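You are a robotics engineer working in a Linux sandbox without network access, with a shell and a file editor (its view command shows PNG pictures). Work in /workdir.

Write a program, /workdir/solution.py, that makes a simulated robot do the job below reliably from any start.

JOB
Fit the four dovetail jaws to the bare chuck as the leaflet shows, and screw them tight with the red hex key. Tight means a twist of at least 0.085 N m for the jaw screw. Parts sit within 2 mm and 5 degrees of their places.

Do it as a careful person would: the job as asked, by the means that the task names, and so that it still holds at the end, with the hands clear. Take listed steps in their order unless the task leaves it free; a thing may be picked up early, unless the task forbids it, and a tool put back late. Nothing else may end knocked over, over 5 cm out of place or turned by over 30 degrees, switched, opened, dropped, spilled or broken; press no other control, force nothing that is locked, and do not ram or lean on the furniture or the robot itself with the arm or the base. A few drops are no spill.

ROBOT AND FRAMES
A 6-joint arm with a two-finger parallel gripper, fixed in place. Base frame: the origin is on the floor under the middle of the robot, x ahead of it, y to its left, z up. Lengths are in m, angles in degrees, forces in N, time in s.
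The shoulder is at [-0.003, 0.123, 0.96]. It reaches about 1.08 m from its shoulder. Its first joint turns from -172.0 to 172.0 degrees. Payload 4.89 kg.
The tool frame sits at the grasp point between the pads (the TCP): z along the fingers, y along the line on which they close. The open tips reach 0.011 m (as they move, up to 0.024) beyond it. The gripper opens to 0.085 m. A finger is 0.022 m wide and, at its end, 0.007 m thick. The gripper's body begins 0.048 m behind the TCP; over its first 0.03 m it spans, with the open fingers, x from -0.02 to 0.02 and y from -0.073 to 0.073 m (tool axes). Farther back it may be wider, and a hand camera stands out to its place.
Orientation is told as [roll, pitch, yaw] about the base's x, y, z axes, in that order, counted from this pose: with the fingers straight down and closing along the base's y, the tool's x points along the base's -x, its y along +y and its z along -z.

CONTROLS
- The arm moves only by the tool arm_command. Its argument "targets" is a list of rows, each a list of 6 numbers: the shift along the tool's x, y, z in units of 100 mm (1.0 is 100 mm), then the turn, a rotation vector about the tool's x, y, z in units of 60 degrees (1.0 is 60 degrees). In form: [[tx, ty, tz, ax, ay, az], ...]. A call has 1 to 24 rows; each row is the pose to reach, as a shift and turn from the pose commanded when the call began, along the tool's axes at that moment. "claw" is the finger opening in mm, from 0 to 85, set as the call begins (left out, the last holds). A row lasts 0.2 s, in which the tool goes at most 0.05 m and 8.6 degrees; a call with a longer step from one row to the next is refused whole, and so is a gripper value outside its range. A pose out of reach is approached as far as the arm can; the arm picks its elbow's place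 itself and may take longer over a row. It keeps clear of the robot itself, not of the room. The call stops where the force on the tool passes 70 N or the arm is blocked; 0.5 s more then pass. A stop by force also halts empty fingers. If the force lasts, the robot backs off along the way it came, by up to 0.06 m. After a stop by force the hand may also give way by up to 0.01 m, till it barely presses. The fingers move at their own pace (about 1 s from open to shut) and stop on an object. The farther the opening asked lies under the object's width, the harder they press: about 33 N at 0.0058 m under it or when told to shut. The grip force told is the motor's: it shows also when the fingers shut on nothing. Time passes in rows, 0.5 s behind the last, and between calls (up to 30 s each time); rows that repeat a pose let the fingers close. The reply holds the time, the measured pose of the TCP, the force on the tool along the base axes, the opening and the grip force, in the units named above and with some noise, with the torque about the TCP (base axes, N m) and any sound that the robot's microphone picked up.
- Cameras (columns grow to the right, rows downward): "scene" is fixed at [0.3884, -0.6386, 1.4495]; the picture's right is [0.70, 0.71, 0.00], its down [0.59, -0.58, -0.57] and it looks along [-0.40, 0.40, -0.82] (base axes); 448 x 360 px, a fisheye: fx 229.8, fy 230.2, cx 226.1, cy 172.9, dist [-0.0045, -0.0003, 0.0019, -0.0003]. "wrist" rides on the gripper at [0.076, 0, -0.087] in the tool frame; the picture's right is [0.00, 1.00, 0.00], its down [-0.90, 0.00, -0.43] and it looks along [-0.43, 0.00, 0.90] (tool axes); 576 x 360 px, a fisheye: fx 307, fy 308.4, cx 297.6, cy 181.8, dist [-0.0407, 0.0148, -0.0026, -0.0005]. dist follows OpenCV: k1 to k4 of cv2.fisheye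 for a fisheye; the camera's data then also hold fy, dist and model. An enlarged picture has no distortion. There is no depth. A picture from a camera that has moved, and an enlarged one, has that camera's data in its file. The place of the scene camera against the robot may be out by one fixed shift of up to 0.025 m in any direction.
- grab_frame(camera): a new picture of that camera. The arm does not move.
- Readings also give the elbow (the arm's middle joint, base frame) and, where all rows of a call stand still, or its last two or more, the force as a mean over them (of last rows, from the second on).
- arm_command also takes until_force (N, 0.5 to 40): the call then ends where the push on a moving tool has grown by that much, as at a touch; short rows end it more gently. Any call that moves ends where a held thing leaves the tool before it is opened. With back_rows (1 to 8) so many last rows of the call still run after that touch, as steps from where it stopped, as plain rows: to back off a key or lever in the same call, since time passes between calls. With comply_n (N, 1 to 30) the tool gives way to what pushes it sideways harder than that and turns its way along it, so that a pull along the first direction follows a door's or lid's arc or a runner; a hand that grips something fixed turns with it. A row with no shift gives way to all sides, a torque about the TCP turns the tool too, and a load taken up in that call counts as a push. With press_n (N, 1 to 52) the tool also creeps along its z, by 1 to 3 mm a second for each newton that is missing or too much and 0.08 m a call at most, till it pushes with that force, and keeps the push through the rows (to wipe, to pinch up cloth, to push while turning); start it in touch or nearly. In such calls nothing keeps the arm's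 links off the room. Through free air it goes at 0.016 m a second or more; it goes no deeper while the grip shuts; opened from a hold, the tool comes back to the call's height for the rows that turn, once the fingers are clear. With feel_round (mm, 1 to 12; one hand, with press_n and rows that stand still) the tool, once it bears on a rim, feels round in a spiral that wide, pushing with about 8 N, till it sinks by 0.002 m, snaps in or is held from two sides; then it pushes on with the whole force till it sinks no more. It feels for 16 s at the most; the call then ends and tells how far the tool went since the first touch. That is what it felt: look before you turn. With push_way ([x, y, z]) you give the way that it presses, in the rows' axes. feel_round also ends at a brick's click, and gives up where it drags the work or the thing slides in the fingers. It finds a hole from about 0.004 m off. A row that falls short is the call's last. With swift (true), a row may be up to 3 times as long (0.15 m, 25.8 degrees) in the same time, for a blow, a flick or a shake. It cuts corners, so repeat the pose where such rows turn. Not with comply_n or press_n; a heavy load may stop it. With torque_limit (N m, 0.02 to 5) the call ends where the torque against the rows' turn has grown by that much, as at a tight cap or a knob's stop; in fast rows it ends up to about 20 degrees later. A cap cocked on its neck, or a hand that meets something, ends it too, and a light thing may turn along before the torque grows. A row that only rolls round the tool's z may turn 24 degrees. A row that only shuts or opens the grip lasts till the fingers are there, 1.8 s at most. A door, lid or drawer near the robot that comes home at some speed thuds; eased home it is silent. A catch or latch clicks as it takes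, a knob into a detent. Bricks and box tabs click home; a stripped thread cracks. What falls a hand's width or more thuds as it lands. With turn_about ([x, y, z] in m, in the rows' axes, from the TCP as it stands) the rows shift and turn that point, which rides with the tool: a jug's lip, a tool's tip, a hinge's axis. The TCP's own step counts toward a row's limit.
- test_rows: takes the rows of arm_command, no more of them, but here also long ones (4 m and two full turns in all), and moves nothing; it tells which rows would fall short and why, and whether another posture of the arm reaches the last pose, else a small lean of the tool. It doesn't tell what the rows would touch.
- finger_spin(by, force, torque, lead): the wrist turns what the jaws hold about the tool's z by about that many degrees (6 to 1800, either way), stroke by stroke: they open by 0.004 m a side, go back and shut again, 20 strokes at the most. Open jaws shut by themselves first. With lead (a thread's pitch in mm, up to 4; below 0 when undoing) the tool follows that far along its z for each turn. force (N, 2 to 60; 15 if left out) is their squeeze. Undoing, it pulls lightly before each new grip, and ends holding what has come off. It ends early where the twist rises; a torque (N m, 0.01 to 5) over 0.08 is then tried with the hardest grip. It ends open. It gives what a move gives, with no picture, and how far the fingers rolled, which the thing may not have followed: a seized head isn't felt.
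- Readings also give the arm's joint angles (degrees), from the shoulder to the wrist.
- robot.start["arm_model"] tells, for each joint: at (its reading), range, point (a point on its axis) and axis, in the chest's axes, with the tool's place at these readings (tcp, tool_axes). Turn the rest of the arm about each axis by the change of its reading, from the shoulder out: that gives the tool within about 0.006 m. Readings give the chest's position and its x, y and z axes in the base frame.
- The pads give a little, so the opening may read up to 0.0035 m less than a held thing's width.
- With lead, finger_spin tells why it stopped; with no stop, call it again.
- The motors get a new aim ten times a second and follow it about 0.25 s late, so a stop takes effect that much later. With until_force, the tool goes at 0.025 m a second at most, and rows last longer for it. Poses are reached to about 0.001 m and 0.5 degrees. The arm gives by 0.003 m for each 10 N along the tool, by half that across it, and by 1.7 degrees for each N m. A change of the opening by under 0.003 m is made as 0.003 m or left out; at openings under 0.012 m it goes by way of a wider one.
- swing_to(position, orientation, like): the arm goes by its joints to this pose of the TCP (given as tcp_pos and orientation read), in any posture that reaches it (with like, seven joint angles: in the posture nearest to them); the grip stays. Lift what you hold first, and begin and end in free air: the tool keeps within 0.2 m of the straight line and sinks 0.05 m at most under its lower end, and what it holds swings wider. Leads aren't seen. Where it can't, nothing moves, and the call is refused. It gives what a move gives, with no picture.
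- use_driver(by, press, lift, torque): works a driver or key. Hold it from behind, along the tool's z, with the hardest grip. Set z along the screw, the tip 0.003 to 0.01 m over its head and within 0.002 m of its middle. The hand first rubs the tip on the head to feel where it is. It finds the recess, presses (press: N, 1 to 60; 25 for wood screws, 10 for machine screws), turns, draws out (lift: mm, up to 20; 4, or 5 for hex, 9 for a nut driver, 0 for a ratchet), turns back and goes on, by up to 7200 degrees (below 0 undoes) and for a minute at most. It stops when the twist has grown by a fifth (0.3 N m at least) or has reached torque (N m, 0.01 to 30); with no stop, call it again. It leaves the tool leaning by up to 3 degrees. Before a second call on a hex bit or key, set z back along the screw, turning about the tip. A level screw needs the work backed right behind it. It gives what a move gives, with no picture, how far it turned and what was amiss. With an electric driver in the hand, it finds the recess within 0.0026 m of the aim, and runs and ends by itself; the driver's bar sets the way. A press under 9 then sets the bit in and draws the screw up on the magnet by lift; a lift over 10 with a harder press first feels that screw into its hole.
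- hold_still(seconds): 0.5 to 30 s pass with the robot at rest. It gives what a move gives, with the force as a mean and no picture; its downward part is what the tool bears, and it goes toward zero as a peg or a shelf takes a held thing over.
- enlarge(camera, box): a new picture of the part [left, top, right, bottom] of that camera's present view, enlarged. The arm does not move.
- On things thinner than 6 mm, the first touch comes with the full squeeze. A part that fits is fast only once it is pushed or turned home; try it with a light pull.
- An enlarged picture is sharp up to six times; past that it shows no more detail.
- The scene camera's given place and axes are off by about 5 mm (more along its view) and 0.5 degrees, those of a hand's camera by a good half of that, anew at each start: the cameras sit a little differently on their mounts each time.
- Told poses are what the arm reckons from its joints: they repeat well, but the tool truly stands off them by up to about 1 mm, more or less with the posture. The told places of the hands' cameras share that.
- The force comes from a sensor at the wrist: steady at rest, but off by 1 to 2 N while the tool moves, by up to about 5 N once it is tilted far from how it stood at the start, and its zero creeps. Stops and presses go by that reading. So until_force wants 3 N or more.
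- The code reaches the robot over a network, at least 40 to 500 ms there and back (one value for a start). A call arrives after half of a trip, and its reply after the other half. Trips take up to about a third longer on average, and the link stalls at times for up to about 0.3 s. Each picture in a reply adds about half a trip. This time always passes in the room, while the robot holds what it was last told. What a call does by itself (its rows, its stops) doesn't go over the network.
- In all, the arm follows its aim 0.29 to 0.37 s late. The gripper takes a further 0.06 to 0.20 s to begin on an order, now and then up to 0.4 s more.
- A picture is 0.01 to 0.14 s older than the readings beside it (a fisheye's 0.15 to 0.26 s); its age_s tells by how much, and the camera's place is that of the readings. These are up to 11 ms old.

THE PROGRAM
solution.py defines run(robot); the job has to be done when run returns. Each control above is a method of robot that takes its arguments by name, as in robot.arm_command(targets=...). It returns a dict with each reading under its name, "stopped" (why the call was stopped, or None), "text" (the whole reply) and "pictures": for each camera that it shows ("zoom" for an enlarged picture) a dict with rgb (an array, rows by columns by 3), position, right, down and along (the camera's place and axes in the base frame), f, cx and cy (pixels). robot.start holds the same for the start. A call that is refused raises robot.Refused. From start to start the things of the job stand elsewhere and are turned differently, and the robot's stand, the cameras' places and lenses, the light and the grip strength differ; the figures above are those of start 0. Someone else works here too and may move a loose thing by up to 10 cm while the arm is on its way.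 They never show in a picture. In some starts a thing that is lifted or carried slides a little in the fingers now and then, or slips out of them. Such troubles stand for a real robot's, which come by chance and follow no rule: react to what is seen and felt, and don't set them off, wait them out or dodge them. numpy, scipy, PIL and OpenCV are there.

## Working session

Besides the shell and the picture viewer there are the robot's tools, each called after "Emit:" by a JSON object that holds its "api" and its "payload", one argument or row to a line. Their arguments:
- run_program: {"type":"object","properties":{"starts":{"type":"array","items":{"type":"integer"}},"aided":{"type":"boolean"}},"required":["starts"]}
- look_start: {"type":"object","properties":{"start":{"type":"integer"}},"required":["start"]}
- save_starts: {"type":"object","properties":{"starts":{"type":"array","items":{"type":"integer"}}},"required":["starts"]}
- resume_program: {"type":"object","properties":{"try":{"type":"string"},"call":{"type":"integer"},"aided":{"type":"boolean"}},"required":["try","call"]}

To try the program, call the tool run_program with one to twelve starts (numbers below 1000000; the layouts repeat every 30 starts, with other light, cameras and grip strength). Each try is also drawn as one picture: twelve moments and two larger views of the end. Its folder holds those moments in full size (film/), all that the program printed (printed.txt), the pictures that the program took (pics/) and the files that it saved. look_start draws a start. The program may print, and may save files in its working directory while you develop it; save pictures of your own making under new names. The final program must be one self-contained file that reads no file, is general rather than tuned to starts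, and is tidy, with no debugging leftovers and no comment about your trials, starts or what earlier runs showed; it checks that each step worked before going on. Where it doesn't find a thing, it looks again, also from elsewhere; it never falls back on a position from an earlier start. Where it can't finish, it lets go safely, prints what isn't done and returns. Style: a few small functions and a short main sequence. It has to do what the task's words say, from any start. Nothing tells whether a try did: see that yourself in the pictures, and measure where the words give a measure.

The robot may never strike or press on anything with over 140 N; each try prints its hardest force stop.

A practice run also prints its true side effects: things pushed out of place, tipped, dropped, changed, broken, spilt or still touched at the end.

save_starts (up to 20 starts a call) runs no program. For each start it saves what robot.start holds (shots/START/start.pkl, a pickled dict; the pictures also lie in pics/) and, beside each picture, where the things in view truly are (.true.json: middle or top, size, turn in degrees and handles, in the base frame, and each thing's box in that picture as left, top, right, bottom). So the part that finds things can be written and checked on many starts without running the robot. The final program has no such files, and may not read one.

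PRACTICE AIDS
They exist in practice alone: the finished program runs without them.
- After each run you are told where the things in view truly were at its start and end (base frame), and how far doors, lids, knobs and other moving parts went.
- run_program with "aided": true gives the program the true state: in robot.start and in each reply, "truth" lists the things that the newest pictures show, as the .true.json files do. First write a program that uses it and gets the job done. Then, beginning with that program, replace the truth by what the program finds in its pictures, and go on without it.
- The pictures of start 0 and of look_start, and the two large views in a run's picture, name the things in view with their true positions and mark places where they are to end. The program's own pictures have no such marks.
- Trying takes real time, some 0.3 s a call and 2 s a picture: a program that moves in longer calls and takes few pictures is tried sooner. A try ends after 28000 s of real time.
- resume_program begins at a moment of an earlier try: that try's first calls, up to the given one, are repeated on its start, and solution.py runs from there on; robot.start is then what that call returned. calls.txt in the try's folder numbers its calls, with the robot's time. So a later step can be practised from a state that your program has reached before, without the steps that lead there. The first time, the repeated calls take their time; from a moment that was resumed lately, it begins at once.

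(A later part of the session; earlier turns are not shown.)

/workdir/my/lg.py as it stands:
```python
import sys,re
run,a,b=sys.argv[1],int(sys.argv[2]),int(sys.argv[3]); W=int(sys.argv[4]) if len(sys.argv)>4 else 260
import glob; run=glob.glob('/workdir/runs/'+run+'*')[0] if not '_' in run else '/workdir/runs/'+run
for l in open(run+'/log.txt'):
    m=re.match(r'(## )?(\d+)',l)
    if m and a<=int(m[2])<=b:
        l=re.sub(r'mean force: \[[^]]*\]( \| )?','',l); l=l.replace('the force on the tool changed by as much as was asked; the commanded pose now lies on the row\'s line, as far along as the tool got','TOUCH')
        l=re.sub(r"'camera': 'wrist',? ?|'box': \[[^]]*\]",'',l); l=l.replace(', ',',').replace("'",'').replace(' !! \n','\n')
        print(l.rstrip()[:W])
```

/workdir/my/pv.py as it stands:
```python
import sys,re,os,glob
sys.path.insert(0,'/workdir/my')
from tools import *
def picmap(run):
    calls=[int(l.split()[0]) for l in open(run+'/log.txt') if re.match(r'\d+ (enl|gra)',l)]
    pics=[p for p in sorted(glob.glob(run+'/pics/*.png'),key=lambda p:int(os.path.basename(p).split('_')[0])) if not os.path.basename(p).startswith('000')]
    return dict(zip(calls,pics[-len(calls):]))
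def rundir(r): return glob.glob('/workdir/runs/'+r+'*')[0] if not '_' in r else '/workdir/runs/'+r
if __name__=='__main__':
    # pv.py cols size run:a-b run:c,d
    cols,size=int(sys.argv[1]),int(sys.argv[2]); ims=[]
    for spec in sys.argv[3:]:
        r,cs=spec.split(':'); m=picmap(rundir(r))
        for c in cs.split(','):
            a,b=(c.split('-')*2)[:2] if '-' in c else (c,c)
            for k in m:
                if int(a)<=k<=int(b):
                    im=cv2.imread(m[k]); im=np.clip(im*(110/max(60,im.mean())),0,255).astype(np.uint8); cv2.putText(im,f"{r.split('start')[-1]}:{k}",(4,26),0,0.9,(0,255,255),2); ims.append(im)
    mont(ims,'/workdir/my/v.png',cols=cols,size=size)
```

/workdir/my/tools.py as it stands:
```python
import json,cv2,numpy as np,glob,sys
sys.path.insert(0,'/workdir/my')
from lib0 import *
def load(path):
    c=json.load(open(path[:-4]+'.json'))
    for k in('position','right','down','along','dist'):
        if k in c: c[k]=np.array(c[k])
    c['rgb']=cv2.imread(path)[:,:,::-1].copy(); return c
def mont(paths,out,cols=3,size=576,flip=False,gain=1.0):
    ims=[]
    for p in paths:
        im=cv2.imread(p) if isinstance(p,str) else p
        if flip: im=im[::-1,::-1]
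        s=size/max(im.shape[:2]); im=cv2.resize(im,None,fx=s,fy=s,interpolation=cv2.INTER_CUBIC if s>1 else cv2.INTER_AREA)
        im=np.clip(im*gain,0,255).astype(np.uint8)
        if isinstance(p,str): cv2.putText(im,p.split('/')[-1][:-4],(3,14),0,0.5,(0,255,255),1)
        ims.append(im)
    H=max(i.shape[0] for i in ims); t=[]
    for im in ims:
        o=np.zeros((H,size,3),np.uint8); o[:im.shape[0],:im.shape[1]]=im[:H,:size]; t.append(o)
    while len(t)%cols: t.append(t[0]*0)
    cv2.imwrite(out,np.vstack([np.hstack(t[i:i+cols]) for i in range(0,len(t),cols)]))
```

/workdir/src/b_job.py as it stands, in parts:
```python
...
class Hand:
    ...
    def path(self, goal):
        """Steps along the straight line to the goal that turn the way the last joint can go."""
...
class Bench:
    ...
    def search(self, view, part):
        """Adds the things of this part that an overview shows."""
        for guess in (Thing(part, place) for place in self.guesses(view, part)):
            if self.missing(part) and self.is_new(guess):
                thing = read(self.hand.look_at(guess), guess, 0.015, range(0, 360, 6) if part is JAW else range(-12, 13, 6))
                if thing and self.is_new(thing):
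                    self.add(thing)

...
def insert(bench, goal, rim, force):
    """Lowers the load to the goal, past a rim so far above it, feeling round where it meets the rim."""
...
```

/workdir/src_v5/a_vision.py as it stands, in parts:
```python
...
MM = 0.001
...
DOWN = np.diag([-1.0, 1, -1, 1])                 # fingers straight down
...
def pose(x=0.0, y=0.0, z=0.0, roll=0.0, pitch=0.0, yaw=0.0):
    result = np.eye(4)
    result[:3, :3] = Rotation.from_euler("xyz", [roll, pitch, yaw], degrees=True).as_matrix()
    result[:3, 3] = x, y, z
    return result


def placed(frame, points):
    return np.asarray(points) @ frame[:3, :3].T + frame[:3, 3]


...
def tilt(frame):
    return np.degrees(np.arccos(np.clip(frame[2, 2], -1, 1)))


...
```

```bash
cd /workdir && python3 my/lg.py 025_start75 433 461 200 | sed -E 's/jaw \[.*//' ; python3 my/pv.py 4 300 025_start75:437-461,734
```

```text
433 enl {} 
## 433 t783 read screw 0.708 0.750 <555.9 -121.6 783.0 0.0 0.0 -176.5>
## 433 t783 plan screw 1.873 <555.9 -121.6 783.0 0.0 0.0 -176.5> <550.9 -121.9 802.0 -180.0 0.0 -176.5> 20 0.000
434 arm {claw: 35,n: 1} t787.4 p[0.6287,0.1061,1.0997] o[0.2,0.1,0.3] F[-0.6,-0.4,0.6] T[0.06,-0.09,-0.01] w0.0353 g0.1 j6 -3.2
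435 arm {n: 9} t790.2 p[0.5517,-0.1229,0.9052] o[-0.1,-0.3,3.3] F[-0.5,-0.5,1.0] T[0.08,-0.08,-0.01] w0.0353 g0.0 j6 -32.7
436 arm {n: 2} t791.5 p[0.5508,-0.1222,0.8928] o[-0.3,0.2,3.8] F[-0.9,-0.3,1.1] T[0.04,-0.15,0.0] w0.0353 g0.0 j6 -33.0
437 enl {} 
## 437 t792 read screw 0.786 0.879 <556.2 -121.3 783.0 0.0 0.0 -176.5>
438 arm {claw: 20,n: 3} t793.4 p[0.5513,-0.1208,0.8314] o[0.3,-0.1,3.4] F[-0.9,0.0,1.2] T[0.0,-0.13,-0.02] w0.02 g0.0 j6 -32.7
439 arm {n: 2} t794.8 p[0.5517,-0.1219,0.8325] o[0.3,-0.1,3.4] F[-1.1,-0.4,0.7] T[0.07,-0.17,-0.03] w0.02 g0.1 j6 -32.8
440 arm {n: 2} t796.1 p[0.5507,-0.1221,0.8311] o[0.3,-0.1,3.4] F[-0.4,-0.3,0.7] T[0.05,-0.08,-0.03] w0.02 g0.1 j6 -32.9
441 arm {n: 2} t797.4 p[0.5515,-0.1217,0.8325] o[0.3,-0.1,3.4] F[-1.3,-0.8,0.5] T[0.11,-0.19,-0.02] w0.02 g0.0 j6 -32.8
442 arm {until_force: 8,n: 3} t799.7 p[0.5509,-0.121,0.8019] o[0.3,-0.1,3.4] F[-0.8,-0.7,0.8] T[0.1,-0.11,-0.02] w0.02 g0.0 j6 -32.7
443 arm {claw: 0,n: 1} t801.4 p[0.5508,-0.121,0.8021] o[0.3,-0.1,3.4] F[-1.3,-0.2,2.2] T[0.06,-0.17,-0.02] w0.0085 g43.5 j6 -32.7
444 arm {n: 4} t803.1 p[0.5514,-0.1208,0.8569] o[0.3,-0.1,3.4] F[-0.8,-1.0,0.7] T[0.13,-0.13,-0.02] w0.0085 g43.6 j6 -32.7
445 enl {} 
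## 445 t803 measure screw (0.750 0.750) <0.2 -0.1 -0.0 0.2 -0.6 -0.1>
446 arm {n: 3} t805.4 p[0.5506,-0.1207,0.9048] o[0.3,0.0,3.4] F[-0.8,-0.8,0.7] T[0.11,-0.14,-0.03] w0.0085 g43.4 j6 -32.7
447 arm {n: 6} t807.5 p[0.5863,0.0757,0.9052] o[0.2,0.0,-0.4] F[-1.0,-1.3,0.3] T[0.18,-0.16,-0.01] w0.0085 g43.9 j6 -6.1
448 arm {n: 2} t808.7 p[0.5855,0.0749,0.8935] o[0.0,0.4,-0.9] F[-1.0,-0.2,0.6] T[0.03,-0.17,-0.02] w0.0085 g43.4 j6 -5.6
449 enl {} 
## 449 t809 measure screw (0.630 0.800) <-2.2 -0.1 5.3 0.2 -1.8 -0.1>
450 arm {n: 2} t811.0 p[0.5829,0.0759,0.8923] o[-0.1,2.0,-0.4] F[-0.8,-0.4,0.0] T[0.06,-0.14,-0.02] w0.0085 g43.8 j6 -5.9
451 arm {until_force: 4,n: 3} t812.9 p[0.5832,0.076,0.8722] o[-0.1,2.0,-0.4] F[-0.2,-0.7,0.6] T[0.08,-0.05,-0.01] w0.0085 g43.6 j6 -5.9
452 arm {n: 2} t814.2 p[0.5832,0.0759,0.8724] o[0.6,1.7,-0.4] F[-0.5,-0.8,0.7] T[0.11,-0.08,0.0] w0.0085 g44.0 j6 -6.2
453 arm {n: 2} t815.5 p[0.5831,0.0758,0.8713] o[0.5,1.7,-0.4] F[-1.1,-0.3,0.8] T[0.04,-0.17,-0.01] w0.0085 g43.8 j6 -6.2
454 arm {n: 2} t816.9 p[0.5833,0.075,0.8722] o[0.5,1.7,-0.4] F[-0.7,-0.5,0.8] T[0.07,-0.12,-0.01] w0.0085 g44.1 j6 -6.3
455 arm {n: 2} t818.2 p[0.5821,0.0756,0.8722] o[0.5,1.7,-0.4] F[-1.1,-0.3,1.1] T[0.03,-0.18,-0.01] w0.0085 g44.3 j6 -6.3
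456 arm {until_force: 4,n: 2} t819.8 p[0.5831,0.0762,0.8631] o[0.5,1.7,-0.4] F[-0.9,-0.6,1.5] T[0.09,-0.09,-0.01] w0.0085 g44.2 j6 -6.2 !! stopped in row 2: TOUCH
## 456 t820 touch screw (-0.018 -0.712 2.722)
457 arm {press_n: 5,push_way: [-0.029666244085110764,-0.008722694602081494,0.9995217999427336],n: 4} t821.5 p[0.5832,0.0762,0.863] o[0.6,1.7,-0.4] F[-0.9,-0.6,3.7] T[0.09,-0.1,-0.01] w0.0085 g42.9 j6 
## 457 t822 felt (0.085 -0.790 2.623)
458 arm {claw: 17,n: 1} t822.8 p[0.5831,0.0757,0.8623] o[0.6,1.7,-0.4] F[-0.2,-0.8,1.1] T[0.11,-0.04,-0.01] w0.0176 g0.0 j6 -6.2
459 arm {n: 4} t824.5 p[0.5847,0.0755,0.9118] o[0.6,1.7,-0.4] F[-1.0,-1.1,0.1] T[0.16,-0.17,-0.02] w0.0176 g0.2 j6 -6.3
460 arm {claw: 50,n: 2} t825.8 p[0.5858,0.0758,0.9148] o[-0.1,0.3,0.2] F[-1.2,-0.5,0.3] T[0.08,-0.2,-0.02] w0.0504 g0.0 j6 -6.6
461 enl {} 
## 461 t826 inspect near 0.824 <-0.2 0.4 0.0 0.0 0.0 -0.6> 0.550
## 461 t826 STATE turn_screwright
## 461 t826 plan key 0.222 <746.5 -107.3 850.0 0.0 0.0 93.5> <746.5 -107.3 838.0 -180.0 0.0 93.5> 30 0.000
```

View /workdir/my/v.png

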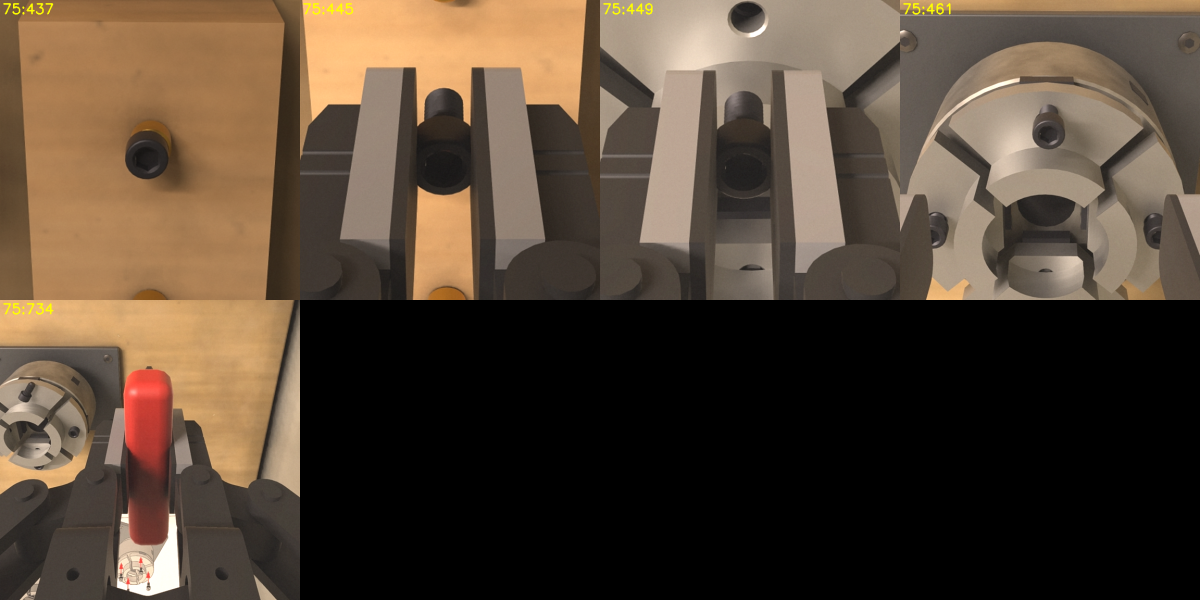

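```bash
cd /workdir && cat > my/t36.py <<'EOF'
import sys,re,glob; sys.path.insert(0,'/workdir/src')
from a_vision import *
np.set_printoptions(suppress=True,precision=1,linewidth=200)
def parse(run):
    tool=None; truth=[]
    for l in open(run+'/log.txt'):
        k=re.match(r'(\d+) .* p(\[.*?\]) o(\[.*?\]) .* w([\d.]+) g',l)
        if k: tool=pose(*eval(k[2]),*eval(k[3]))@DOWN; w=float(k[4])*1000
        elif re.match(r'\d+ (enl|gra)',l):
            truth=[(n,np.array(eval(p)),float(y),float(t)) for n,p,y,t in re.findall(r'(\w+) (\[[^]]*\]) y([\d.-]+) t([\d.-]+)',l)]
        elif l.startswith('##'):
            yield int(l.split()[1]),l.split()[3],l,tool,truth
if __name__=='__main__':
  part=sys.argv[1]; n=0; allr=[]
  for run in sorted(glob.glob('/workdir/runs/019*')+glob.glob('/workdir/runs/02[015]*')):
    for c,tag,l,tool,truth in parse(run):
        if tag=='measure' and l.split()[4]==part and tilt(tool)>175:
            t=[x for x in truth if x[0]==part]
            if not t: continue
            t=min(t,key=lambda x:norm(x[1]-tool[:3,3]))
            if t[3]>30 or norm(t[1]-tool[:3,3])>.06: continue
            rel=placed(inv(tool),t[1])*1000
            sh=re.search(r'\((.*?)\) <(.*?)>',l); f=np.array(sh[2].split(),float); s=np.array(sh[1].split(),float); n+=1
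            nominal={'screw':28,'key':41}[part]
            odd=abs(rel[2]-nominal)>1.6 or abs(abs(rel[0])-5*(part=='screw'))>1.8 or t[3]>3
            allr.append(s[0])
            if odd or norm(f[:3])>2.5 or s[0]!=s[1]: print(run[-11:],c,'true',rel,'tilt',t[3],'shares',s,'fit',f)
  print(n,np.percentile(np.array(allr)*100,[1,5,25,50,75]))
EOF
python3 my/t36.py screw | tail -60
```

```text
019_start19 286 true [-5.3 -0.  28.5] tilt 1.0 shares [0.8 0.8 0.7 0.9 0.9 0.4] fit [ 0.6  0.2  0.9  0.3 -1.4 -0.1]
/019_start4 177 true [-6.6 -0.4 28. ] tilt 0.0 shares [0.9 0.9 0.8 0.9 0.8 0.3] fit [-0.4 -0.1 -0.2  0.1 -0.7  0.2]
/019_start4 181 true [-6.5 -0.1 28.3] tilt 1.0 shares [0.8 0.8 0.7 0.9 0.9 0.5] fit [ 0.  -0.2  0.7  0.  -2.5  0.2]
/019_start4 208 true [ 5.  -0.1 27.8] tilt 0.0 shares [0.9 0.9 0.8 0.6 0.7 0.5] fit [ 0.8 -0.4 -0.7 -0.3 -1.  -0.1]
/019_start4 212 true [ 5.1  0.1 28. ] tilt 0.0 shares [1.  1.  0.9 1.  0.8 0.5] fit [ 1.  -0.2 -1.  -0.3 -1.3 -0.1]
/019_start4 243 true [ 5.4  0.3 28.6] tilt 0.0 shares [1.  1.  0.9 1.  0.8 0.5] fit [ 0.6 -0.1 -0.3  0.4 -0.8 -0.4]
/019_start4 268 true [-5.2  0.1 28.1] tilt 0.0 shares [0.9 0.9 0.8 0.9 0.8 0.3] fit [ 0.1 -0.3 -0.3 -0.  -0.6  0.2]
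/019_start4 272 true [-5.6  0.5 27.8] tilt 0.0 shares [0.9 0.9 0.7 0.9 0.9 0.7] fit [ 1.  -0.3  1.4 -0.  -3.1  0.2]
/019_start8 203 true [-4.7 -0.2 27.5] tilt 0.0 shares [0.8 0.8 0.7 0.9 0.9 0.6] fit [ 0.  -0.1 -0.5 -0.3 -0.9 -0. ]
/019_start8 207 true [-5.3  0.5 27.9] tilt 1.0 shares [0.7 0.8 0.7 0.9 0.9 0.6] fit [-0.9 -0.3  3.4 -0.3 -2.9 -0. ]
/019_start8 234 true [ 5.7  0.5 28.5] tilt 0.0 shares [0.8 0.9 0.7 0.6 0.7 0.5] fit [ 0.7 -0.  -0.1  0.2 -0.5 -0.1]
/019_start8 238 true [ 5.4  0.3 28.3] tilt 1.0 shares [0.9 0.9 0.7 1.  0.8 0.5] fit [ 1.3 -0.  -0.4  0.2 -0.8 -0.1]
/019_start8 269 true [ 5.5 -0.4 27.3] tilt 1.0 shares [1.  1.  0.9 1.  0.8 0.7] fit [ 1.1 -0.2 -1.7 -0.1 -1.  -0.1]
/019_start8 293 true [-5.2  0.4 28.4] tilt 0.0 shares [0.8 0.8 0.7 0.9 0.7 0.3] fit [ 0.3 -0.2  0.1 -0.1 -0.9  0.2]
/019_start8 297 true [-4.7 -0.  28.4] tilt 1.0 shares [0.8 0.8 0.7 0.9 0.9 0.6] fit [ 0.9 -0.2  1.8 -0.1 -3.2  0.2]
020_start16 105 true [-4.8 -0.  28.2] tilt 0.0 shares [0.9 0.8 0.8 0.9 0.9 0.6] fit [ 0.6 -0.1 -0.  -0.4 -0.5  0.2]
020_start16 119 true [ 5.  -0.2 28.2] tilt 0.0 shares [0.9 0.9 0.8 0.8 0.8 0.5] fit [ 0.2 -0.1 -0.7 -0.3 -0.5  0.1]
020_start16 132 true [ 4.7  0.5 28.3] tilt 0.0 shares [0.9 0.9 0.8 0.6 0.8 0.5] fit [ 0.  -0.1 -0.4 -0.4 -0.5 -0.2]
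020_start16 146 true [-5.6  0.3 27.9] tilt 0.0 shares [0.9 0.9 0.8 0.9 0.8 0.5] fit [ 0.1  0.  -1.   0.1 -0.7  0.3]
020_start30 204 true [ 5.3  0.4 28.4] tilt 0.0 shares [0.8 0.8 0.8 0.8 0.7 0.4] fit [ 0.   0.4 -0.2 -0.  -0.5 -0.5]
020_start30 219 true [-3.9 -0.1 27.9] tilt 0.0 shares [0.8 0.8 0.7 0.8 0.7 0.2] fit [ 0.8  0.5 -0.5  0.  -1.  -0.1]
020_start33 192 true [-6.1  0.6 27.8] tilt 0.0 shares [0.9 0.9 0.8 0.8 0.8 0.3] fit [ 0.   0.2 -0.6  0.1 -1.1 -0.3]
020_start33 206 true [ 4.8  0.6 28.1] tilt 0.0 shares [0.8 0.8 0.8 0.4 0.6 0.4] fit [-0.1  0.2 -0.7 -0.  -0.4  0.2]
020_start33 218 true [-4.9  0.2 29. ] tilt 0.0 shares [0.9 1.  0.8 0.6 0.8 0.3] fit [-0.1  0.3 -0.4  0.4 -0.9 -0.1]
020_start34 96 true [-5.4  0.7 28.4] tilt 0.0 shares [0.9 0.8 0.8 0.9 0.9 0.4] fit [ 0.4 -0.5  0.5 -0.2 -1.2 -0.3]
020_start38 161 true [ 6.   0.4 28.7] tilt 0.0 shares [0.8 0.7 0.7 0.5 0.6 0.3] fit [ 0.3 -0.1 -0.1 -0.2 -0.3 -0. ]
020_start38 176 true [ 5.2  0.1 27.9] tilt 0.0 shares [0.8 0.8 0.7 0.4 0.6 0.3] fit [-0.2 -0.2 -0.8 -0.4 -0.5 -0.1]
020_start39 185 true [ 5.  -0.7 28.8] tilt 0.0 shares [0.9 0.9 0.8 0.5 0.7 0.4] fit [-0.1  0.1 -0.3 -0.1 -0.4 -0. ]
020_start39 215 true [-4.9 -0.4 28.9] tilt 0.0 shares [0.8 0.8 0.8 0.6 0.7 0.3] fit [-0.  -0.  -0.2  0.1 -0.7 -0.2]
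020_start39 228 true [-4.3 -0.8 28.3] tilt 0.0 shares [0.9 0.8 0.8 0.8 0.7 0.4] fit [ 0.6  0.1 -0.2  0.1 -0.7 -0. ]
020_start41 182 true [-4.6  0.5 27.5] tilt 0.0 shares [0.8 0.8 0.8 0.8 0.8 0.8] fit [ 0.9 -0.3 -0.3  0.3 -1.1  0. ]
020_start41 197 true [ 5.2  0.7 27.9] tilt 0.0 shares [0.9 0.9 0.8 1.  0.8 0.7] fit [-0.  -0.2 -0.6 -0.1 -0.2  0. ]
020_start41 209 true [ 4.5  0.4 28.1] tilt 0.0 shares [0.8 0.8 0.7 0.3 0.6 0.3] fit [-0.  -0.2  0.  -0.2 -0.8 -0.3]
020_start41 224 true [-5.3  1.3 27.9] tilt 0.0 shares [0.8 0.8 0.8 0.9 0.7 0.6] fit [ 0.1 -0.3  0.2 -0.2 -0.6  0.1]
020_start42 100 true [-5.5  0.  28.5] tilt 0.0 shares [0.9 0.9 0.8 0.9 0.9 0.6] fit [-0.1  0.1  0.1  0.1 -1.   0.4]
020_start42 127 true [ 5.7  0.5 28.8] tilt 0.0 shares [0.9 0.9 0.8 0.8 0.7 0.5] fit [ 0.1  0.   0.2 -0.1 -0.2 -0.1]
020_start42 142 true [-5.4  0.1 27.6] tilt 0.0 shares [0.9 0.9 0.8 0.8 0.9 0.6] fit [-0.5  0.1 -0.8  0.3 -0.6  0.2]
020_start44 182 true [-5.6  0.4 28.3] tilt 0.0 shares [0.9 0.9 0.9 0.6 0.8 0.3] fit [-0.9  0.1 -0.8 -0.1 -0.5 -0.2]
020_start44 210 true [-5.4  0.5 26.6] tilt 0.0 shares [0.9 0.9 0.8 0.6 0.9 0.4] fit [-1.3  0.4 -1.4  0.3 -0.3 -0. ]
020_start48 172 true [-4.4  0.1 28.2] tilt 0.0 shares [0.8 0.9 0.7 0.8 0.8 0.8] fit [ 0.3  0.1 -0.   0.  -0.9  0.3]
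020_start48 187 true [ 5.6  0.  28.4] tilt 0.0 shares [0.9 0.9 0.8 0.8 0.7 0.5] fit [ 0.8  0.1  0.  -0.1 -0.4  0. ]
020_start48 202 true [ 5.3 -0.5 28.7] tilt 0.0 shares [0.9 0.9 0.8 0.6 0.7 0.5] fit [ 0.3  0.1  0.1 -0.2 -0.8  0. ]
021_start36 490 true [ 5.5 -0.7 28.3] tilt 0.0 shares [0.8 0.8 0.7 0.9 0.9 0.5] fit [ 0.6 -0.   0.6 -0.4 -0.5  0.3]
021_start36 534 true [ 5.4  0.  29.1] tilt 0.0 shares [0.8 0.8 0.8 0.8 0.8 0.5] fit [ 0.1  0.1  1.   0.2 -0.7  0.1]
021_start36 538 true [ 5.1 -0.5 28.4] tilt 0.0 shares [0.9 0.9 0.8 0.7 0.8 0.4] fit [-0.2  0.1  0.8  0.2 -1.2  0.1]
021_start36 566 true [ 5.3 -0.1 27.6] tilt 0.0 shares [0.8 0.8 0.7 1.  0.9 0.7] fit [-1.7 -0.1  1.8 -0.3 -0.2  0.5]
021_start36 627 true [ 5.1  0.5 28.2] tilt 1.0 shares [0.9 0.9 0.8 0.6 0.8 0.5] fit [ 0.2  0.4 -0.   0.3 -1.   0.1]
025_start60 220 true [ 5.3 -0.3 27.3] tilt 1.0 shares [0.8 1. ] fit [-2.4  0.2  3.2  0.1  0.2 -0.1]
025_start60 279 true [-4.7  0.  28.4] tilt 1.0 shares [0.7 0.9] fit [ 0.2  0.3  4.6  0.1 -4.6  0.2]
025_start63 321 true [-4.9 -0.7 28.4] tilt 0.0 shares [0.7 0.9] fit [ 0.1  0.1  3.2  0.1 -4.8  0.2]
025_start67 219 true [ 5.7 -0.1 28.4] tilt 0.0 shares [0.8 0.9] fit [-2.4 -0.1  4.4 -0.   0.  -0.1]
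025_start67 222 true [ 5.1 -0.5 28.1] tilt 0.0 shares [0.9 0.9] fit [-2.1 -0.1  3.9 -0.   0.1 -0.1]
025_start67 310 true [-4.7 -0.5 27.4] tilt 0.0 shares [0.7 0.9] fit [-1.7  0.1  2.3  0.2 -0.  -0.4]
025_start67 314 true [-5.2  0.4 29.6] tilt 1.0 shares [0.7 0.7] fit [-0.5  0.3  4.   0.3 -2.  -0.4]
025_start75 304 true [ 6.2 -0.1 28.8] tilt 1.0 shares [0.8 0.9] fit [-0.4 -0.   2.6 -0.3 -0.4 -0.4]
025_start75 449 true [-4.7 -0.8 28.5] tilt 1.0 shares [0.6 0.8] fit [-2.2 -0.1  5.3  0.2 -1.8 -0.1]
025_start78 210 true [ 5.3 -0.4 27.8] tilt 0.0 shares [0.8 0.9] fit [-1.3 -0.1  1.7 -0.1 -0.3 -0.3]
025_start79 198 true [ 5.3 -0.  29.8] tilt 2.0 shares [0.6 0.6] fit [ 0.9 -0.   0.3 -0.1 -0.6  0.1]
025_start79 291 true [-5.2  0.1 29.8] tilt 1.0 shares [0.6 0.6] fit [ 0.8 -0.2  1.5  0.  -1.6  0. ]
218 [63.2 70.  80.  88.  94. ]
```

```bash
cd /workdir && echo "inspect screw shares:"; cat runs/019*/log.txt runs/02[0125]*/log.txt | grep "^## .* inspect" | awk '$NF!="False"{printf "%.2f\n",$NF}' | sort -n | uniq -c | awk '{printf "%s:%s ",$2,$1}'; echo; echo "felt screw z:"; cat runs/019*/log.txt runs/02[0125]*/log.txt | grep -A2 "^## .* touch screw" | grep felt | tr -d '()' | awk '{printf "%.1f\n",$NF}' | sort -n | uniq -c | awk '{printf "%s:%s ",$2,$1}'; echo; echo "head z:"; cat runs/02[5]*/log.txt | grep "^## .* head" | tr -d '()' | awk '{printf "%.0f\n",$NF}' | sort -n | uniq -c | awk '{printf "%s:%s ",$2,$1}'; echo; echo down; cat runs/02[5]*/log.txt | grep "^## .* down" | tr -d '<>' | awk '{printf "%s/%s ",$5,$8}'
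```

```text
inspect screw shares:
0.13:5 0.14:15 0.15:13 0.16:38 0.17:14 0.18:50 0.19:8 0.20:13 0.21:14 0.22:15 0.23:8 0.24:13 0.25:13 0.27:2 0.29:2 0.31:1 0.50:1 0.55:2 0.59:1 0.61:2 0.62:2 0.63:1 0.64:1 0.65:5 0.66:2 0.67:6 0.68:12 0.69:17 0.70:7 0.71:7 0.72:8 0.73:4 0.74:9 0.75:1 0.77:3 0.81:1 
felt screw z:
-5.1:1 -3.4:1 -3.3:1 -3.0:1 -2.9:1 -2.7:1 -2.2:1 -2.0:1 -1.8:2 -1.5:2 -1.4:1 -1.3:2 -0.7:2 -0.6:5 -0.5:2 -0.3:2 -0.2:4 -0.1:5 -0.0:2 0.1:1 0.2:5 0.3:5 0.4:7 0.5:5 0.6:3 0.7:4 0.8:7 0.9:4 1.0:2 1.1:2 1.2:1 1.3:1 1.4:2 1.5:4 1.7:1 1.8:1 2.1:1 2.5:1 2.6:1 
head z:
-8:3 -6:1 -5:22 -4:37 -3:34 -2:25 -1:40 -0:14 0:7 1:5 2:3 3:4 5:1 8:2 
down
0.870/-0.2 0.889/1.0 0.648/-0.7 0.873/0.5 0.774/-1.1 0.909/-0.5 0.685/-0.2 0.836/0.1 0.836/0.3 0.855/-1.0 0.611/-1.0 0.857/1.5 0.296/-0.5 0.709/-0.6 0.636/0.8 0.836/1.2 0.891/-0.9 0.636/0.4 0.839/1.0 0.815/-0.5 0.889/1.2 0.661/0.1 0.839/2.3 0.836/0.3 0.873/-0.5 0.873/0.2 0.607/-0.0 0.855/2.3 0.764/0.4 0.870/0.0 0.680/1.2 0.778/-0.5 0.873/-0.9 0.625/1.6 0.839/3.8 0.836/2.1 0.818/0.4 0.891/0.9 0.607/0.3 0.709/-1.3 0.873/-0.9 0.667/0.3 0.873/0.2 
```

```bash
cd /workdir && cat > my/t37.py <<'EOF'
import sys; sys.path.insert(0,'/workdir/my')
from t36 import *
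for run in sorted(glob.glob('/workdir/runs/'+sys.argv[1]+'*')):
    out=[]
    for c,tag,l,tool,truth in parse(run):
        if tag=='plan' and 'key' in l: out.append('\n   G')
        if tag=='measure' and l.split()[4]=='key' and tilt(tool)>175:
            sh=re.search(r'\((.*?)\) <(.*?)>',l); f=np.array(sh[2].split(),float)
            t=placed(pose(*f[:3]*MM,*f[3:]),(0,0,.094))*1000
            out.append(f"{t[0]:.1f},{t[1]:.1f},{t[2]-94:.0f}"+('' if float(sh[1].split()[1])>.7 else '?'))
    print(run[-2:],' '.join(out)[1:])
EOF
python3 my/t37.py 025 | cut -c1-260
```

```text
60    G -0.9,1.5,-0 -1.0,0.4,3 -0.6,0.3,6 -0.9,0.2,8 -1.2,-0.3,9 -1.2,-0.2,9 -0.9,-0.0,11 -0.6,-0.1,11 0.3,0.1,10 0.3,0.1,10 
   G 
   G -1.3,1.1,-1 -1.6,1.1,-1 -1.4,-0.0,-0 -1.1,-0.0,-1 -1.0,-0.0,4 -1.0,0.1,4
61    G -0.1,0.8,-1 0.2,0.8,-0 0.2,0.3,-0 1.6,-0.2,1 2.4,-0.2,1 3.0,-0.4,1 3.2,-0.5,9 2.8,-0.5,8 
   G -1.0,1.0,-1 -0.7,1.0,-0 -0.2,0.4,-0 -0.5,0.2,2 -6.8,0.2,14 -6.7,0.2,13 -7.6,0.3,13 
   G -0.1,0.4,-1 0.1,0.5,-0 1.1,-0.4,3 1.2,-0.3,3 1.7,-0.2,5 -0.4,-0.2,8 0.9,-0.3,12 1.5,0.0,12 2.6,0.2,12 3.6,-0.1,12 3.5,-0.4,11 
   G -0.4,-0.6,-1 -0.3,-0.6,-0 -0.3,-0.3,-1
62    G -1.9,1.2,-1 -0.5,1.3,4 0.1,0.3,4 0.7,-0.4,4 1.7,-0.7,1 2.6,0.1,3 1.8,-0.3,11 3.0,0.3,10 3.4,0.4,12 
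   G -0.3,0.8,0 -0.3,0.4,-0 0.3,-0.3,-2 1.7,-0.1,1 2.7,0.0,6 4.4,-0.4,9 4.6,0.0,9 
   G -0.5,1.1,-0 -0.0,1.0,-0 0.3,-0.1,-1 0.7,-0.1,-1 2.1,0.1,2 2.6,-0.3,2 3.2,0.0,6 3.2,0.5,6 
   G -0.6,0.9,0 -0.4,0.3,-0 0.4,0.5,6 2.5,-0.3,5 3.6,-0.1,7 3.5,0.1,7 
   G -0.2,1.0,0 0.0,0.9,0 1.9,-0.4,-0 2.7,-0.1,3
63    G 
   G 
   G -0.5,-0.9,-1 -0.2,-0.8,-2 
   G 
   G 
   G 
   G 0.9,-1.0,-1 1.7,0.0,6 2.9,0.1,7 2.6,0.2,9 
   G 0.2,0.4,0 0.1,0.0,1 0.9,0.1,9 1.3,0.2,8 1.9,0.1,8 2.3,0.2,8 2.2,0.4,8 3.0,0.4,9 2.8,0.0,9 
   G -0.8,-0.8,-1? -0.6,-0.9,-2 -0.6,-0.1,7 0.6,0.1,9 1.0,0.4,9 1.5,0.4,8 1.6,0.1,8 2.3,-0.1,8
65    G -1.0,0.8,0 -1.1,0.6,1 0.1,-0.0,1 0.5,-0.2,-0 1.0,-0.3,-1 2.9,-0.4,-2 2.6,-0.3,-3 4.2,0.3,-4 4.0,0.2,-4 
   G -0.8,0.6,0 -0.6,0.5,1 -0.2,-0.2,0 -0.0,-0.3,2 0.7,0.1,2 1.8,0.2,2 2.4,-0.0,1 2.5,0.5,1 2.9,0.1,1 2.7,0.1,0 3.4,0.1,-0 3.3,0.2,-1 
   G -2.1,1.1,0 -1.9,0.9,1 -1.5,0.2,0
67    G -1.2,0.6,1 -1.0,0.4,4 -1.0,0.4,4 -0.3,-0.0,4 -0.4,0.1,6 -0.6,0.3,11 0.1,-0.3,11 0.1,0.2,11 0.4,0.2,10 1.2,0.2,10 1.3,0.3,10 1.6,0.1,10 1.0,0.5,16 1.4,0.1,15 2.7,-0.1,13 2.7,-0.1,12 3.1,0.2,12 3.3,-0.3,12 
   G -1.8,0.8,1 -1.3,0.1,5 -2.0,-0.1,7 -1.8,0.1,7 -1.5,-0.1,11 -3.9,0.0,7 
   G -1.5,1.1,0 -7.3,1.1,9 -8.3,1.1,9 -8.3,1.0,9 -8.1,1.0,9 -8.4,1.0,8 -8.2,1.1,8 -3.8,0.7,7 
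   G -0.9,0.4,1 -1.0,0.4,1 -0.4,-0.1,1 -0.0,-0.1,8
69    G -0.8,0.8,-1 -0.3,0.3,-1 0.1,-0.2,-1 0.1,-0.5,-2 0.5,-0.5,-1 0.5,-0.4,-2
73    G 0.2,0.8,-1 0.2,0.8,-1 0.9,0.6,-1 1.8,-0.4,-5 2.8,-1.4,-9 2.9,-1.2,-9 
   G -0.8,0.9,-0 -0.8,0.9,-0 3.5,-0.7,-1 3.4,-0.6,-1 
   G -0.7,0.5,-0 -0.6,0.5,-0 -0.6,0.1,-2 2.1,0.1,-2 0.5,0.3,-6 1.5,0.1,-6 2.7,-1.1,-7 1.5,-0.3,-6 2.3,-0.5,-8 3.5,0.1,-12 3.6,0.3,-12 
   G -0.5,1.1,-0 -0.4,1.1,-0 1.6,-0.0,-1 3.1,-0.5,-1 3.1,-0.9,-1 
   G -0.4,-0.5,0 -0.0,-0.2,0 0.3,-0.4,-2 3.1,0.1,-3 2.8,0.2,-3 
   G -0.6,0.8,-1 -0.7,1.2,-1 2.3,0.2,-1 4.0,-0.4,-2 3.8,-0.3,-2 
   G 0.0,1.0,-0 -0.1,0.9,-0 2.3,-0.6,-1 2.8,-0.4,-2 2.4,-0.1,-4
75    G -0.9,1.0,-0 -0.7,0.6,-0 0.3,-0.1,2 0.4,0.0,2 0.5,-0.0,2 1.5,-0.1,5 1.7,-0.3,5 3.6,0.0,9 3.5,-0.0,10 
   G -0.9,1.1,0 -3.1,1.0,10 -1.2,0.6,10 
   G -0.6,0.4,0 -0.5,0.3,-0 0.2,0.0,4 0.4,-0.1,5 0.8,-0.2,5 1.8,-0.1,7 2.4,-0.2,9 3.3,-0.5,9 3.0,-0.0,9 
   G -1.3,0.1,1 -2.3,0.0,4 -4.9,-0.1,4 -5.0,0.1,6 
   G -0.5,1.2,-1 -0.3,0.8,-1 -0.5,0.4,7 -0.4,-0.2,7 -0.4,-0.1,7 -0.5,0.1,7 -0.3,-0.1,9 -0.1,0.2,9 0.1,-0.1,9 0.1,-0.1,9 -0.0,-0.1,9 -0.2,-0.1,9 0.1,-0.0,9 -0.3,-0.3,9 -8.1,-0.2,12 -6.7,-0.2,11 -4.6,-0.2,11
76    G -1.3,1.0,-0 -1.5,1.4,-0 -0.8,0.5,-0 -0.0,0.6,7 0.3,0.7,10 0.3,0.5,9 1.5,0.3,12 1.9,0.3,12 2.1,0.2,12 2.9,0.2,12 2.8,-0.5,12 
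   G -1.5,1.1,-0 -1.5,1.4,-0 -0.7,0.3,-0 -0.5,-0.4,-2 -0.0,0.4,-3 0.9,-0.1,-5 2.0,0.2,-1 2.5,-0.1,0 3.5,0.1,0 3.4,-0.3,3 
   G -0.7,0.1,-0 -0.7,0.7,-0 -0.7,0.1,-1 -0.1,-0.1,-2 -0.6,0.1,2 -0.3,-0.0,2
78    G -1.8,0.6,-1 -0.9,-0.1,3 -0.5,-0.1,8 -0.6,-0.0,11 -1.0,0.1,11 -0.8,-0.0,11 -0.9,0.2,11 -0.0,-0.2,11 -0.2,-0.3,10 -0.2,-0.6,11 
   G 
   G -1.3,1.5,-1 -0.8,1.3,-1 -0.7,0.2,-1 -0.6,0.1,-1
79    G -0.7,1.2,-1 -0.7,0.9,-1 0.6,0.7,4 3.1,-0.0,6 3.3,0.3,6 
   G -1.2,1.4,-1 -1.3,0.7,-1 -0.7,0.2,-1 2.2,-0.4,3 2.8,-0.4,3 3.8,-0.4,2 4.1,0.1,2 
   G -0.7,1.3,-1 -0.6,0.9,-0 -0.3,0.2,-1 1.8,-0.2,1 1.2,-0.2,0 2.0,-0.2,-1 2.1,-0.4,6 2.7,-0.1,6 3.3,-0.1,9 3.4,0.3,9 
   G -1.2,1.1,-1 -0.6,1.1,3 0.1,-0.1,3 1.3,-0.0,3 3.1,0.3,3
```

```bash
cd /workdir && grep -E "^##" runs/025_start67/log.txt | awk '$2>560' | grep -E "touch|felt|stuck|STATE|head|down|plan|MISH|hole|tip" | cut -c1-130; python3 my/lg.py 025_start67 590 597 190 | sed -E 's/jaw \[.*//'; grep -l "down 0.296" runs/025*/log.txt; grep "down 0.296" runs/025*/log.txt
```

```text
## 564 t1671 down 0.661 <0.0 0.1 0.1 0.0 0.0 0.0>
## 564 t1671 STATE turn_screwnear
## 566 t1673 tip (-1.991 0.011 101.456)
## 573 t1683 head (1.053 0.318 -1.953)
## 578 t1745 tip (-1.885 0.121 101.448)
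## 585 t1754 head (1.515 0.135 -2.547)
## 590 t1824 tip (-1.527 -0.057 105.234)
## 597 t1835 MISHAP the key did not meet the screw
## 602 t1841 key hole 0.892 <0.2 -0.0 0.0 0.0 0.0 0.0>
## 611 t1853 touch key (-0.033 0.331 -1.576)
## 612 t1854 felt (-0.130 0.267 -1.582)
## 619 t1864 plan key 0.254 <634.3 593.7 850.0 0.0 0.0 140.3> <634.3 593.7 838.0 -180.0 0.0 140.3> 30 0.000
## 635 t1889 tip (-7.283 1.123 102.687)
## 638 t1895 key hole 0.895 <0.5 0.2 0.0 0.0 0.0 0.0>
## 647 t1906 touch key (-1.270 -0.353 22.692)
## 648 t1923 felt (-3.249 -2.554 22.376)
## 648 t1923 stuck (-3.249 -2.554 22.376)
## 657 t1934 touch key (-1.570 0.666 22.422)
## 658 t1951 felt (-2.210 -2.606 22.403)
## 658 t1951 stuck (-2.210 -2.606 22.403)
## 667 t1962 touch key (-1.093 0.205 22.323)
## 668 t1979 felt (-1.977 -0.990 22.087)
## 668 t1979 stuck (-1.977 -0.990 22.087)
## 669 t1980 MISHAP the key did not go in
## 672 t1982 key hole 0.894 <-0.3 -0.2 0.0 0.0 0.0 0.0>
## 681 t1992 touch key (-1.245 -0.102 22.495)
## 682 t2010 felt (-3.370 0.732 22.251)
## 682 t2010 stuck (-3.370 0.732 22.251)
## 691 t2020 touch key (-2.353 0.277 22.497)
## 692 t2038 felt (-4.621 1.377 22.222)
## 692 t2038 stuck (-4.621 1.377 22.222)
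## 701 t2050 touch key (-0.304 0.562 23.891)
## 702 t2056 felt (0.250 -1.233 -1.885)
## 709 t2065 plan key 0.254 <636.4 594.8 850.0 0.0 0.0 140.3> <636.4 594.8 838.0 180.0 0.0 140.3> 30 0.000
## 725 t2090 tip (-1.008 0.487 94.778)
## 730 t2097 head (-0.651 0.033 -4.177)
## 736 t2165 tip (-0.399 -0.069 94.600)
## 743 t2175 head (-0.511 0.256 -4.402)
## 748 t2231 down 0.839 <-0.1 0.1 2.3 0.0 0.0 -0.0>
## 748 t2231 STATE put_key_back
## 751 t2236 key hole 0.894 <2.1 0.2 0.0 0.0 0.0 0.0>
## 757 t2244 touch key (0.033 -0.159 -0.756)
## 758 t2246 felt (0.110 -0.223 -0.757)
## 765 t2255 STATE slide_rack_back
590 enl {} 
## 590 t1824 measure key (0.800 0.800) <-0.7 -0.1 11.2 -0.0 -0.5 0.0>
## 590 t1824 tip (-1.527 -0.057 105.234)
591 arm {n: 4} t1827.5 p[0.4683,0.6458,0.9647] o[0.2,-0.2,45.1] F[0.1,0.2,0.4] T[-0.03,0.04,0.05] w0.0156 g39.4 j6 2.4
592 arm {n: 2} t1828.6 p[0.4689,0.6465,0.9549] o[0.2,0.3,45.2] F[0.0,0.5,1.2] T[-0.06,0.01,0.04] w0.0156 g38.4 j6 2.4
593 arm {n: 2} t1829.8 p[0.4689,0.6467,0.9499] o[-0.1,0.0,44.8] F[0.1,0.3,1.2] T[-0.04,0.03,0.07] w0.0156 g38.8 j6 2.8
594 arm {n: 2} t1831.0 p[0.4692,0.6464,0.9486] o[-0.1,0.0,44.8] F[-0.1,0.4,1.1] T[-0.06,0.0,0.06] w0.0156 g38.5 j6 2.8
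595 arm {n: 2} t1832.1 p[0.4691,0.6465,0.9494] o[-0.1,0.0,44.8] F[0.2,0.5,1.0] T[-0.07,0.04,0.05] w0.0156 g38.3 j6 2.8
596 arm {n: 2} t1833.3 p[0.4683,0.6473,0.9496] o[-0.1,0.0,44.8] F[0.5,0.2,1.1] T[-0.02,0.08,0.06] w0.0156 g39.0 j6 2.9
597 arm {until_force: 3,n: 3} t1835.1 p[0.4685,0.6457,0.9294] o[-0.1,0.0,44.8] F[-0.4,0.2,1.8] T[-0.05,-0.01,0.06] w0.0156 g38.5 j6 2.8
## 597 t1835 MISHAP the key did not meet the screw
runs/025_start63/log.txt
runs/025_start63/log.txt:## 645 t1506 down 0.296 <-0.4 -0.0 -0.5 0.0 0.0 -0.0>
```

```bash
cd /workdir && cat > my/t38.py <<'EOF'
import sys; sys.path.insert(0,'/workdir/my')
from t36 import *
rows=[]
for run in sorted(glob.glob('/workdir/runs/025*')):
    for c,tag,l,tool,truth in parse(run):
        if tag=='measure' and l.split()[4]=='key' and tilt(tool)>175:
            t=[x for x in truth if x[0]=='key']
            if not t or t[0][3]>30: continue
            sh=re.search(r'\((.*?)\) <(.*?)>',l); f=np.array(sh[2].split(),float)
            est=placed(pose(*f[:3]*MM,*f[3:]),(0,0,.041))*1000; rel=placed(inv(tool),t[0][1])*1000
            rows.append((int(run[-2:]),c,*rel,t[0][3],*(est-rel),f[4],*map(float,sh[1].split())))
rows=np.array(rows); print(len(rows),'err mean',rows[:,6:9].mean(0),'std',rows[:,6:9].std(0))
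for lo,hi in ((20,38),(38,42.5),(42.5,46),(46,49),(49,60)):
    r=rows[(rows[:,4]>lo)&(rows[:,4]<=hi)]; print(lo,hi,len(r),r[:,6:9].mean(0),r[:,6:9].std(0))
np.set_printoptions(precision=2)
print(rows[(abs(rows[:,6])>2)|(abs(rows[:,8])>4)])
EOF
python3 my/t38.py; python3 my/pv.py 5 256 025_start67:566,590,629,635,640 025_start73:400-470 >/dev/null; python3 my/pv.py 4 320 025_start67:590,632,635,640
```

```text
319 err mean [ 0.2 -0.   0.1] std [0.9 0.4 1. ]
20 38 16 [ 0.3 -0.1  0.3] [0.4 0.3 0.6]
38 42.5 138 [ 0.2 -0.1  0.2] [0.5 0.4 0.7]
42.5 46 44 [ 0.4 -0.1 -0.3] [0.5 0.4 0.8]
46 49 37 [-0.3  0.   0.4] [1.6 0.4 1.5]
49 60 84 [ 0.2  0.1 -0.1] [1.  0.4 1.3]
[[ 61.   586.    -1.29   0.06  52.3    0.    -2.34   0.01   2.73  -3.4    0.43   0.91]
 [ 61.   591.    -0.83   0.05  53.14   3.    -2.7   -0.     0.98  -3.4    0.94   0.94]
 [ 61.   601.    -0.88  -0.68  52.04   3.    -2.98   0.69   1.66  -4.     0.87   0.87]
 [ 67.   635.    -0.93   0.2   47.     0.    -3.2    0.3    2.83  -3.4    0.63   0.88]
 [ 67.   640.    -1.29  -0.2   46.32   3.    -3.4    0.7    3.58  -3.9    0.88   0.88]
 [ 67.   650.    -0.45  -0.22  46.39   4.    -4.24   0.62   3.41  -3.9    0.82   0.82]
 [ 67.   660.    -0.63  -0.18  46.15   3.    -3.86   0.61   3.75  -3.9    0.91   0.91]
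 [ 67.   674.    -0.83   0.34  46.24   3.    -3.83   0.09   3.36  -4.     0.85   0.85]
 [ 67.   684.    -0.99   0.01  46.53   3.    -3.6    0.51   2.97  -3.9    0.92   0.92]
 [ 75.   916.    -0.39   0.26  50.5    0.    -3.97  -0.33   2.5   -4.     0.79   0.97]
 [ 75.   923.    -0.76   0.13  50.57   4.    -2.78  -0.2    1.76  -3.4    0.93   0.93]]
```

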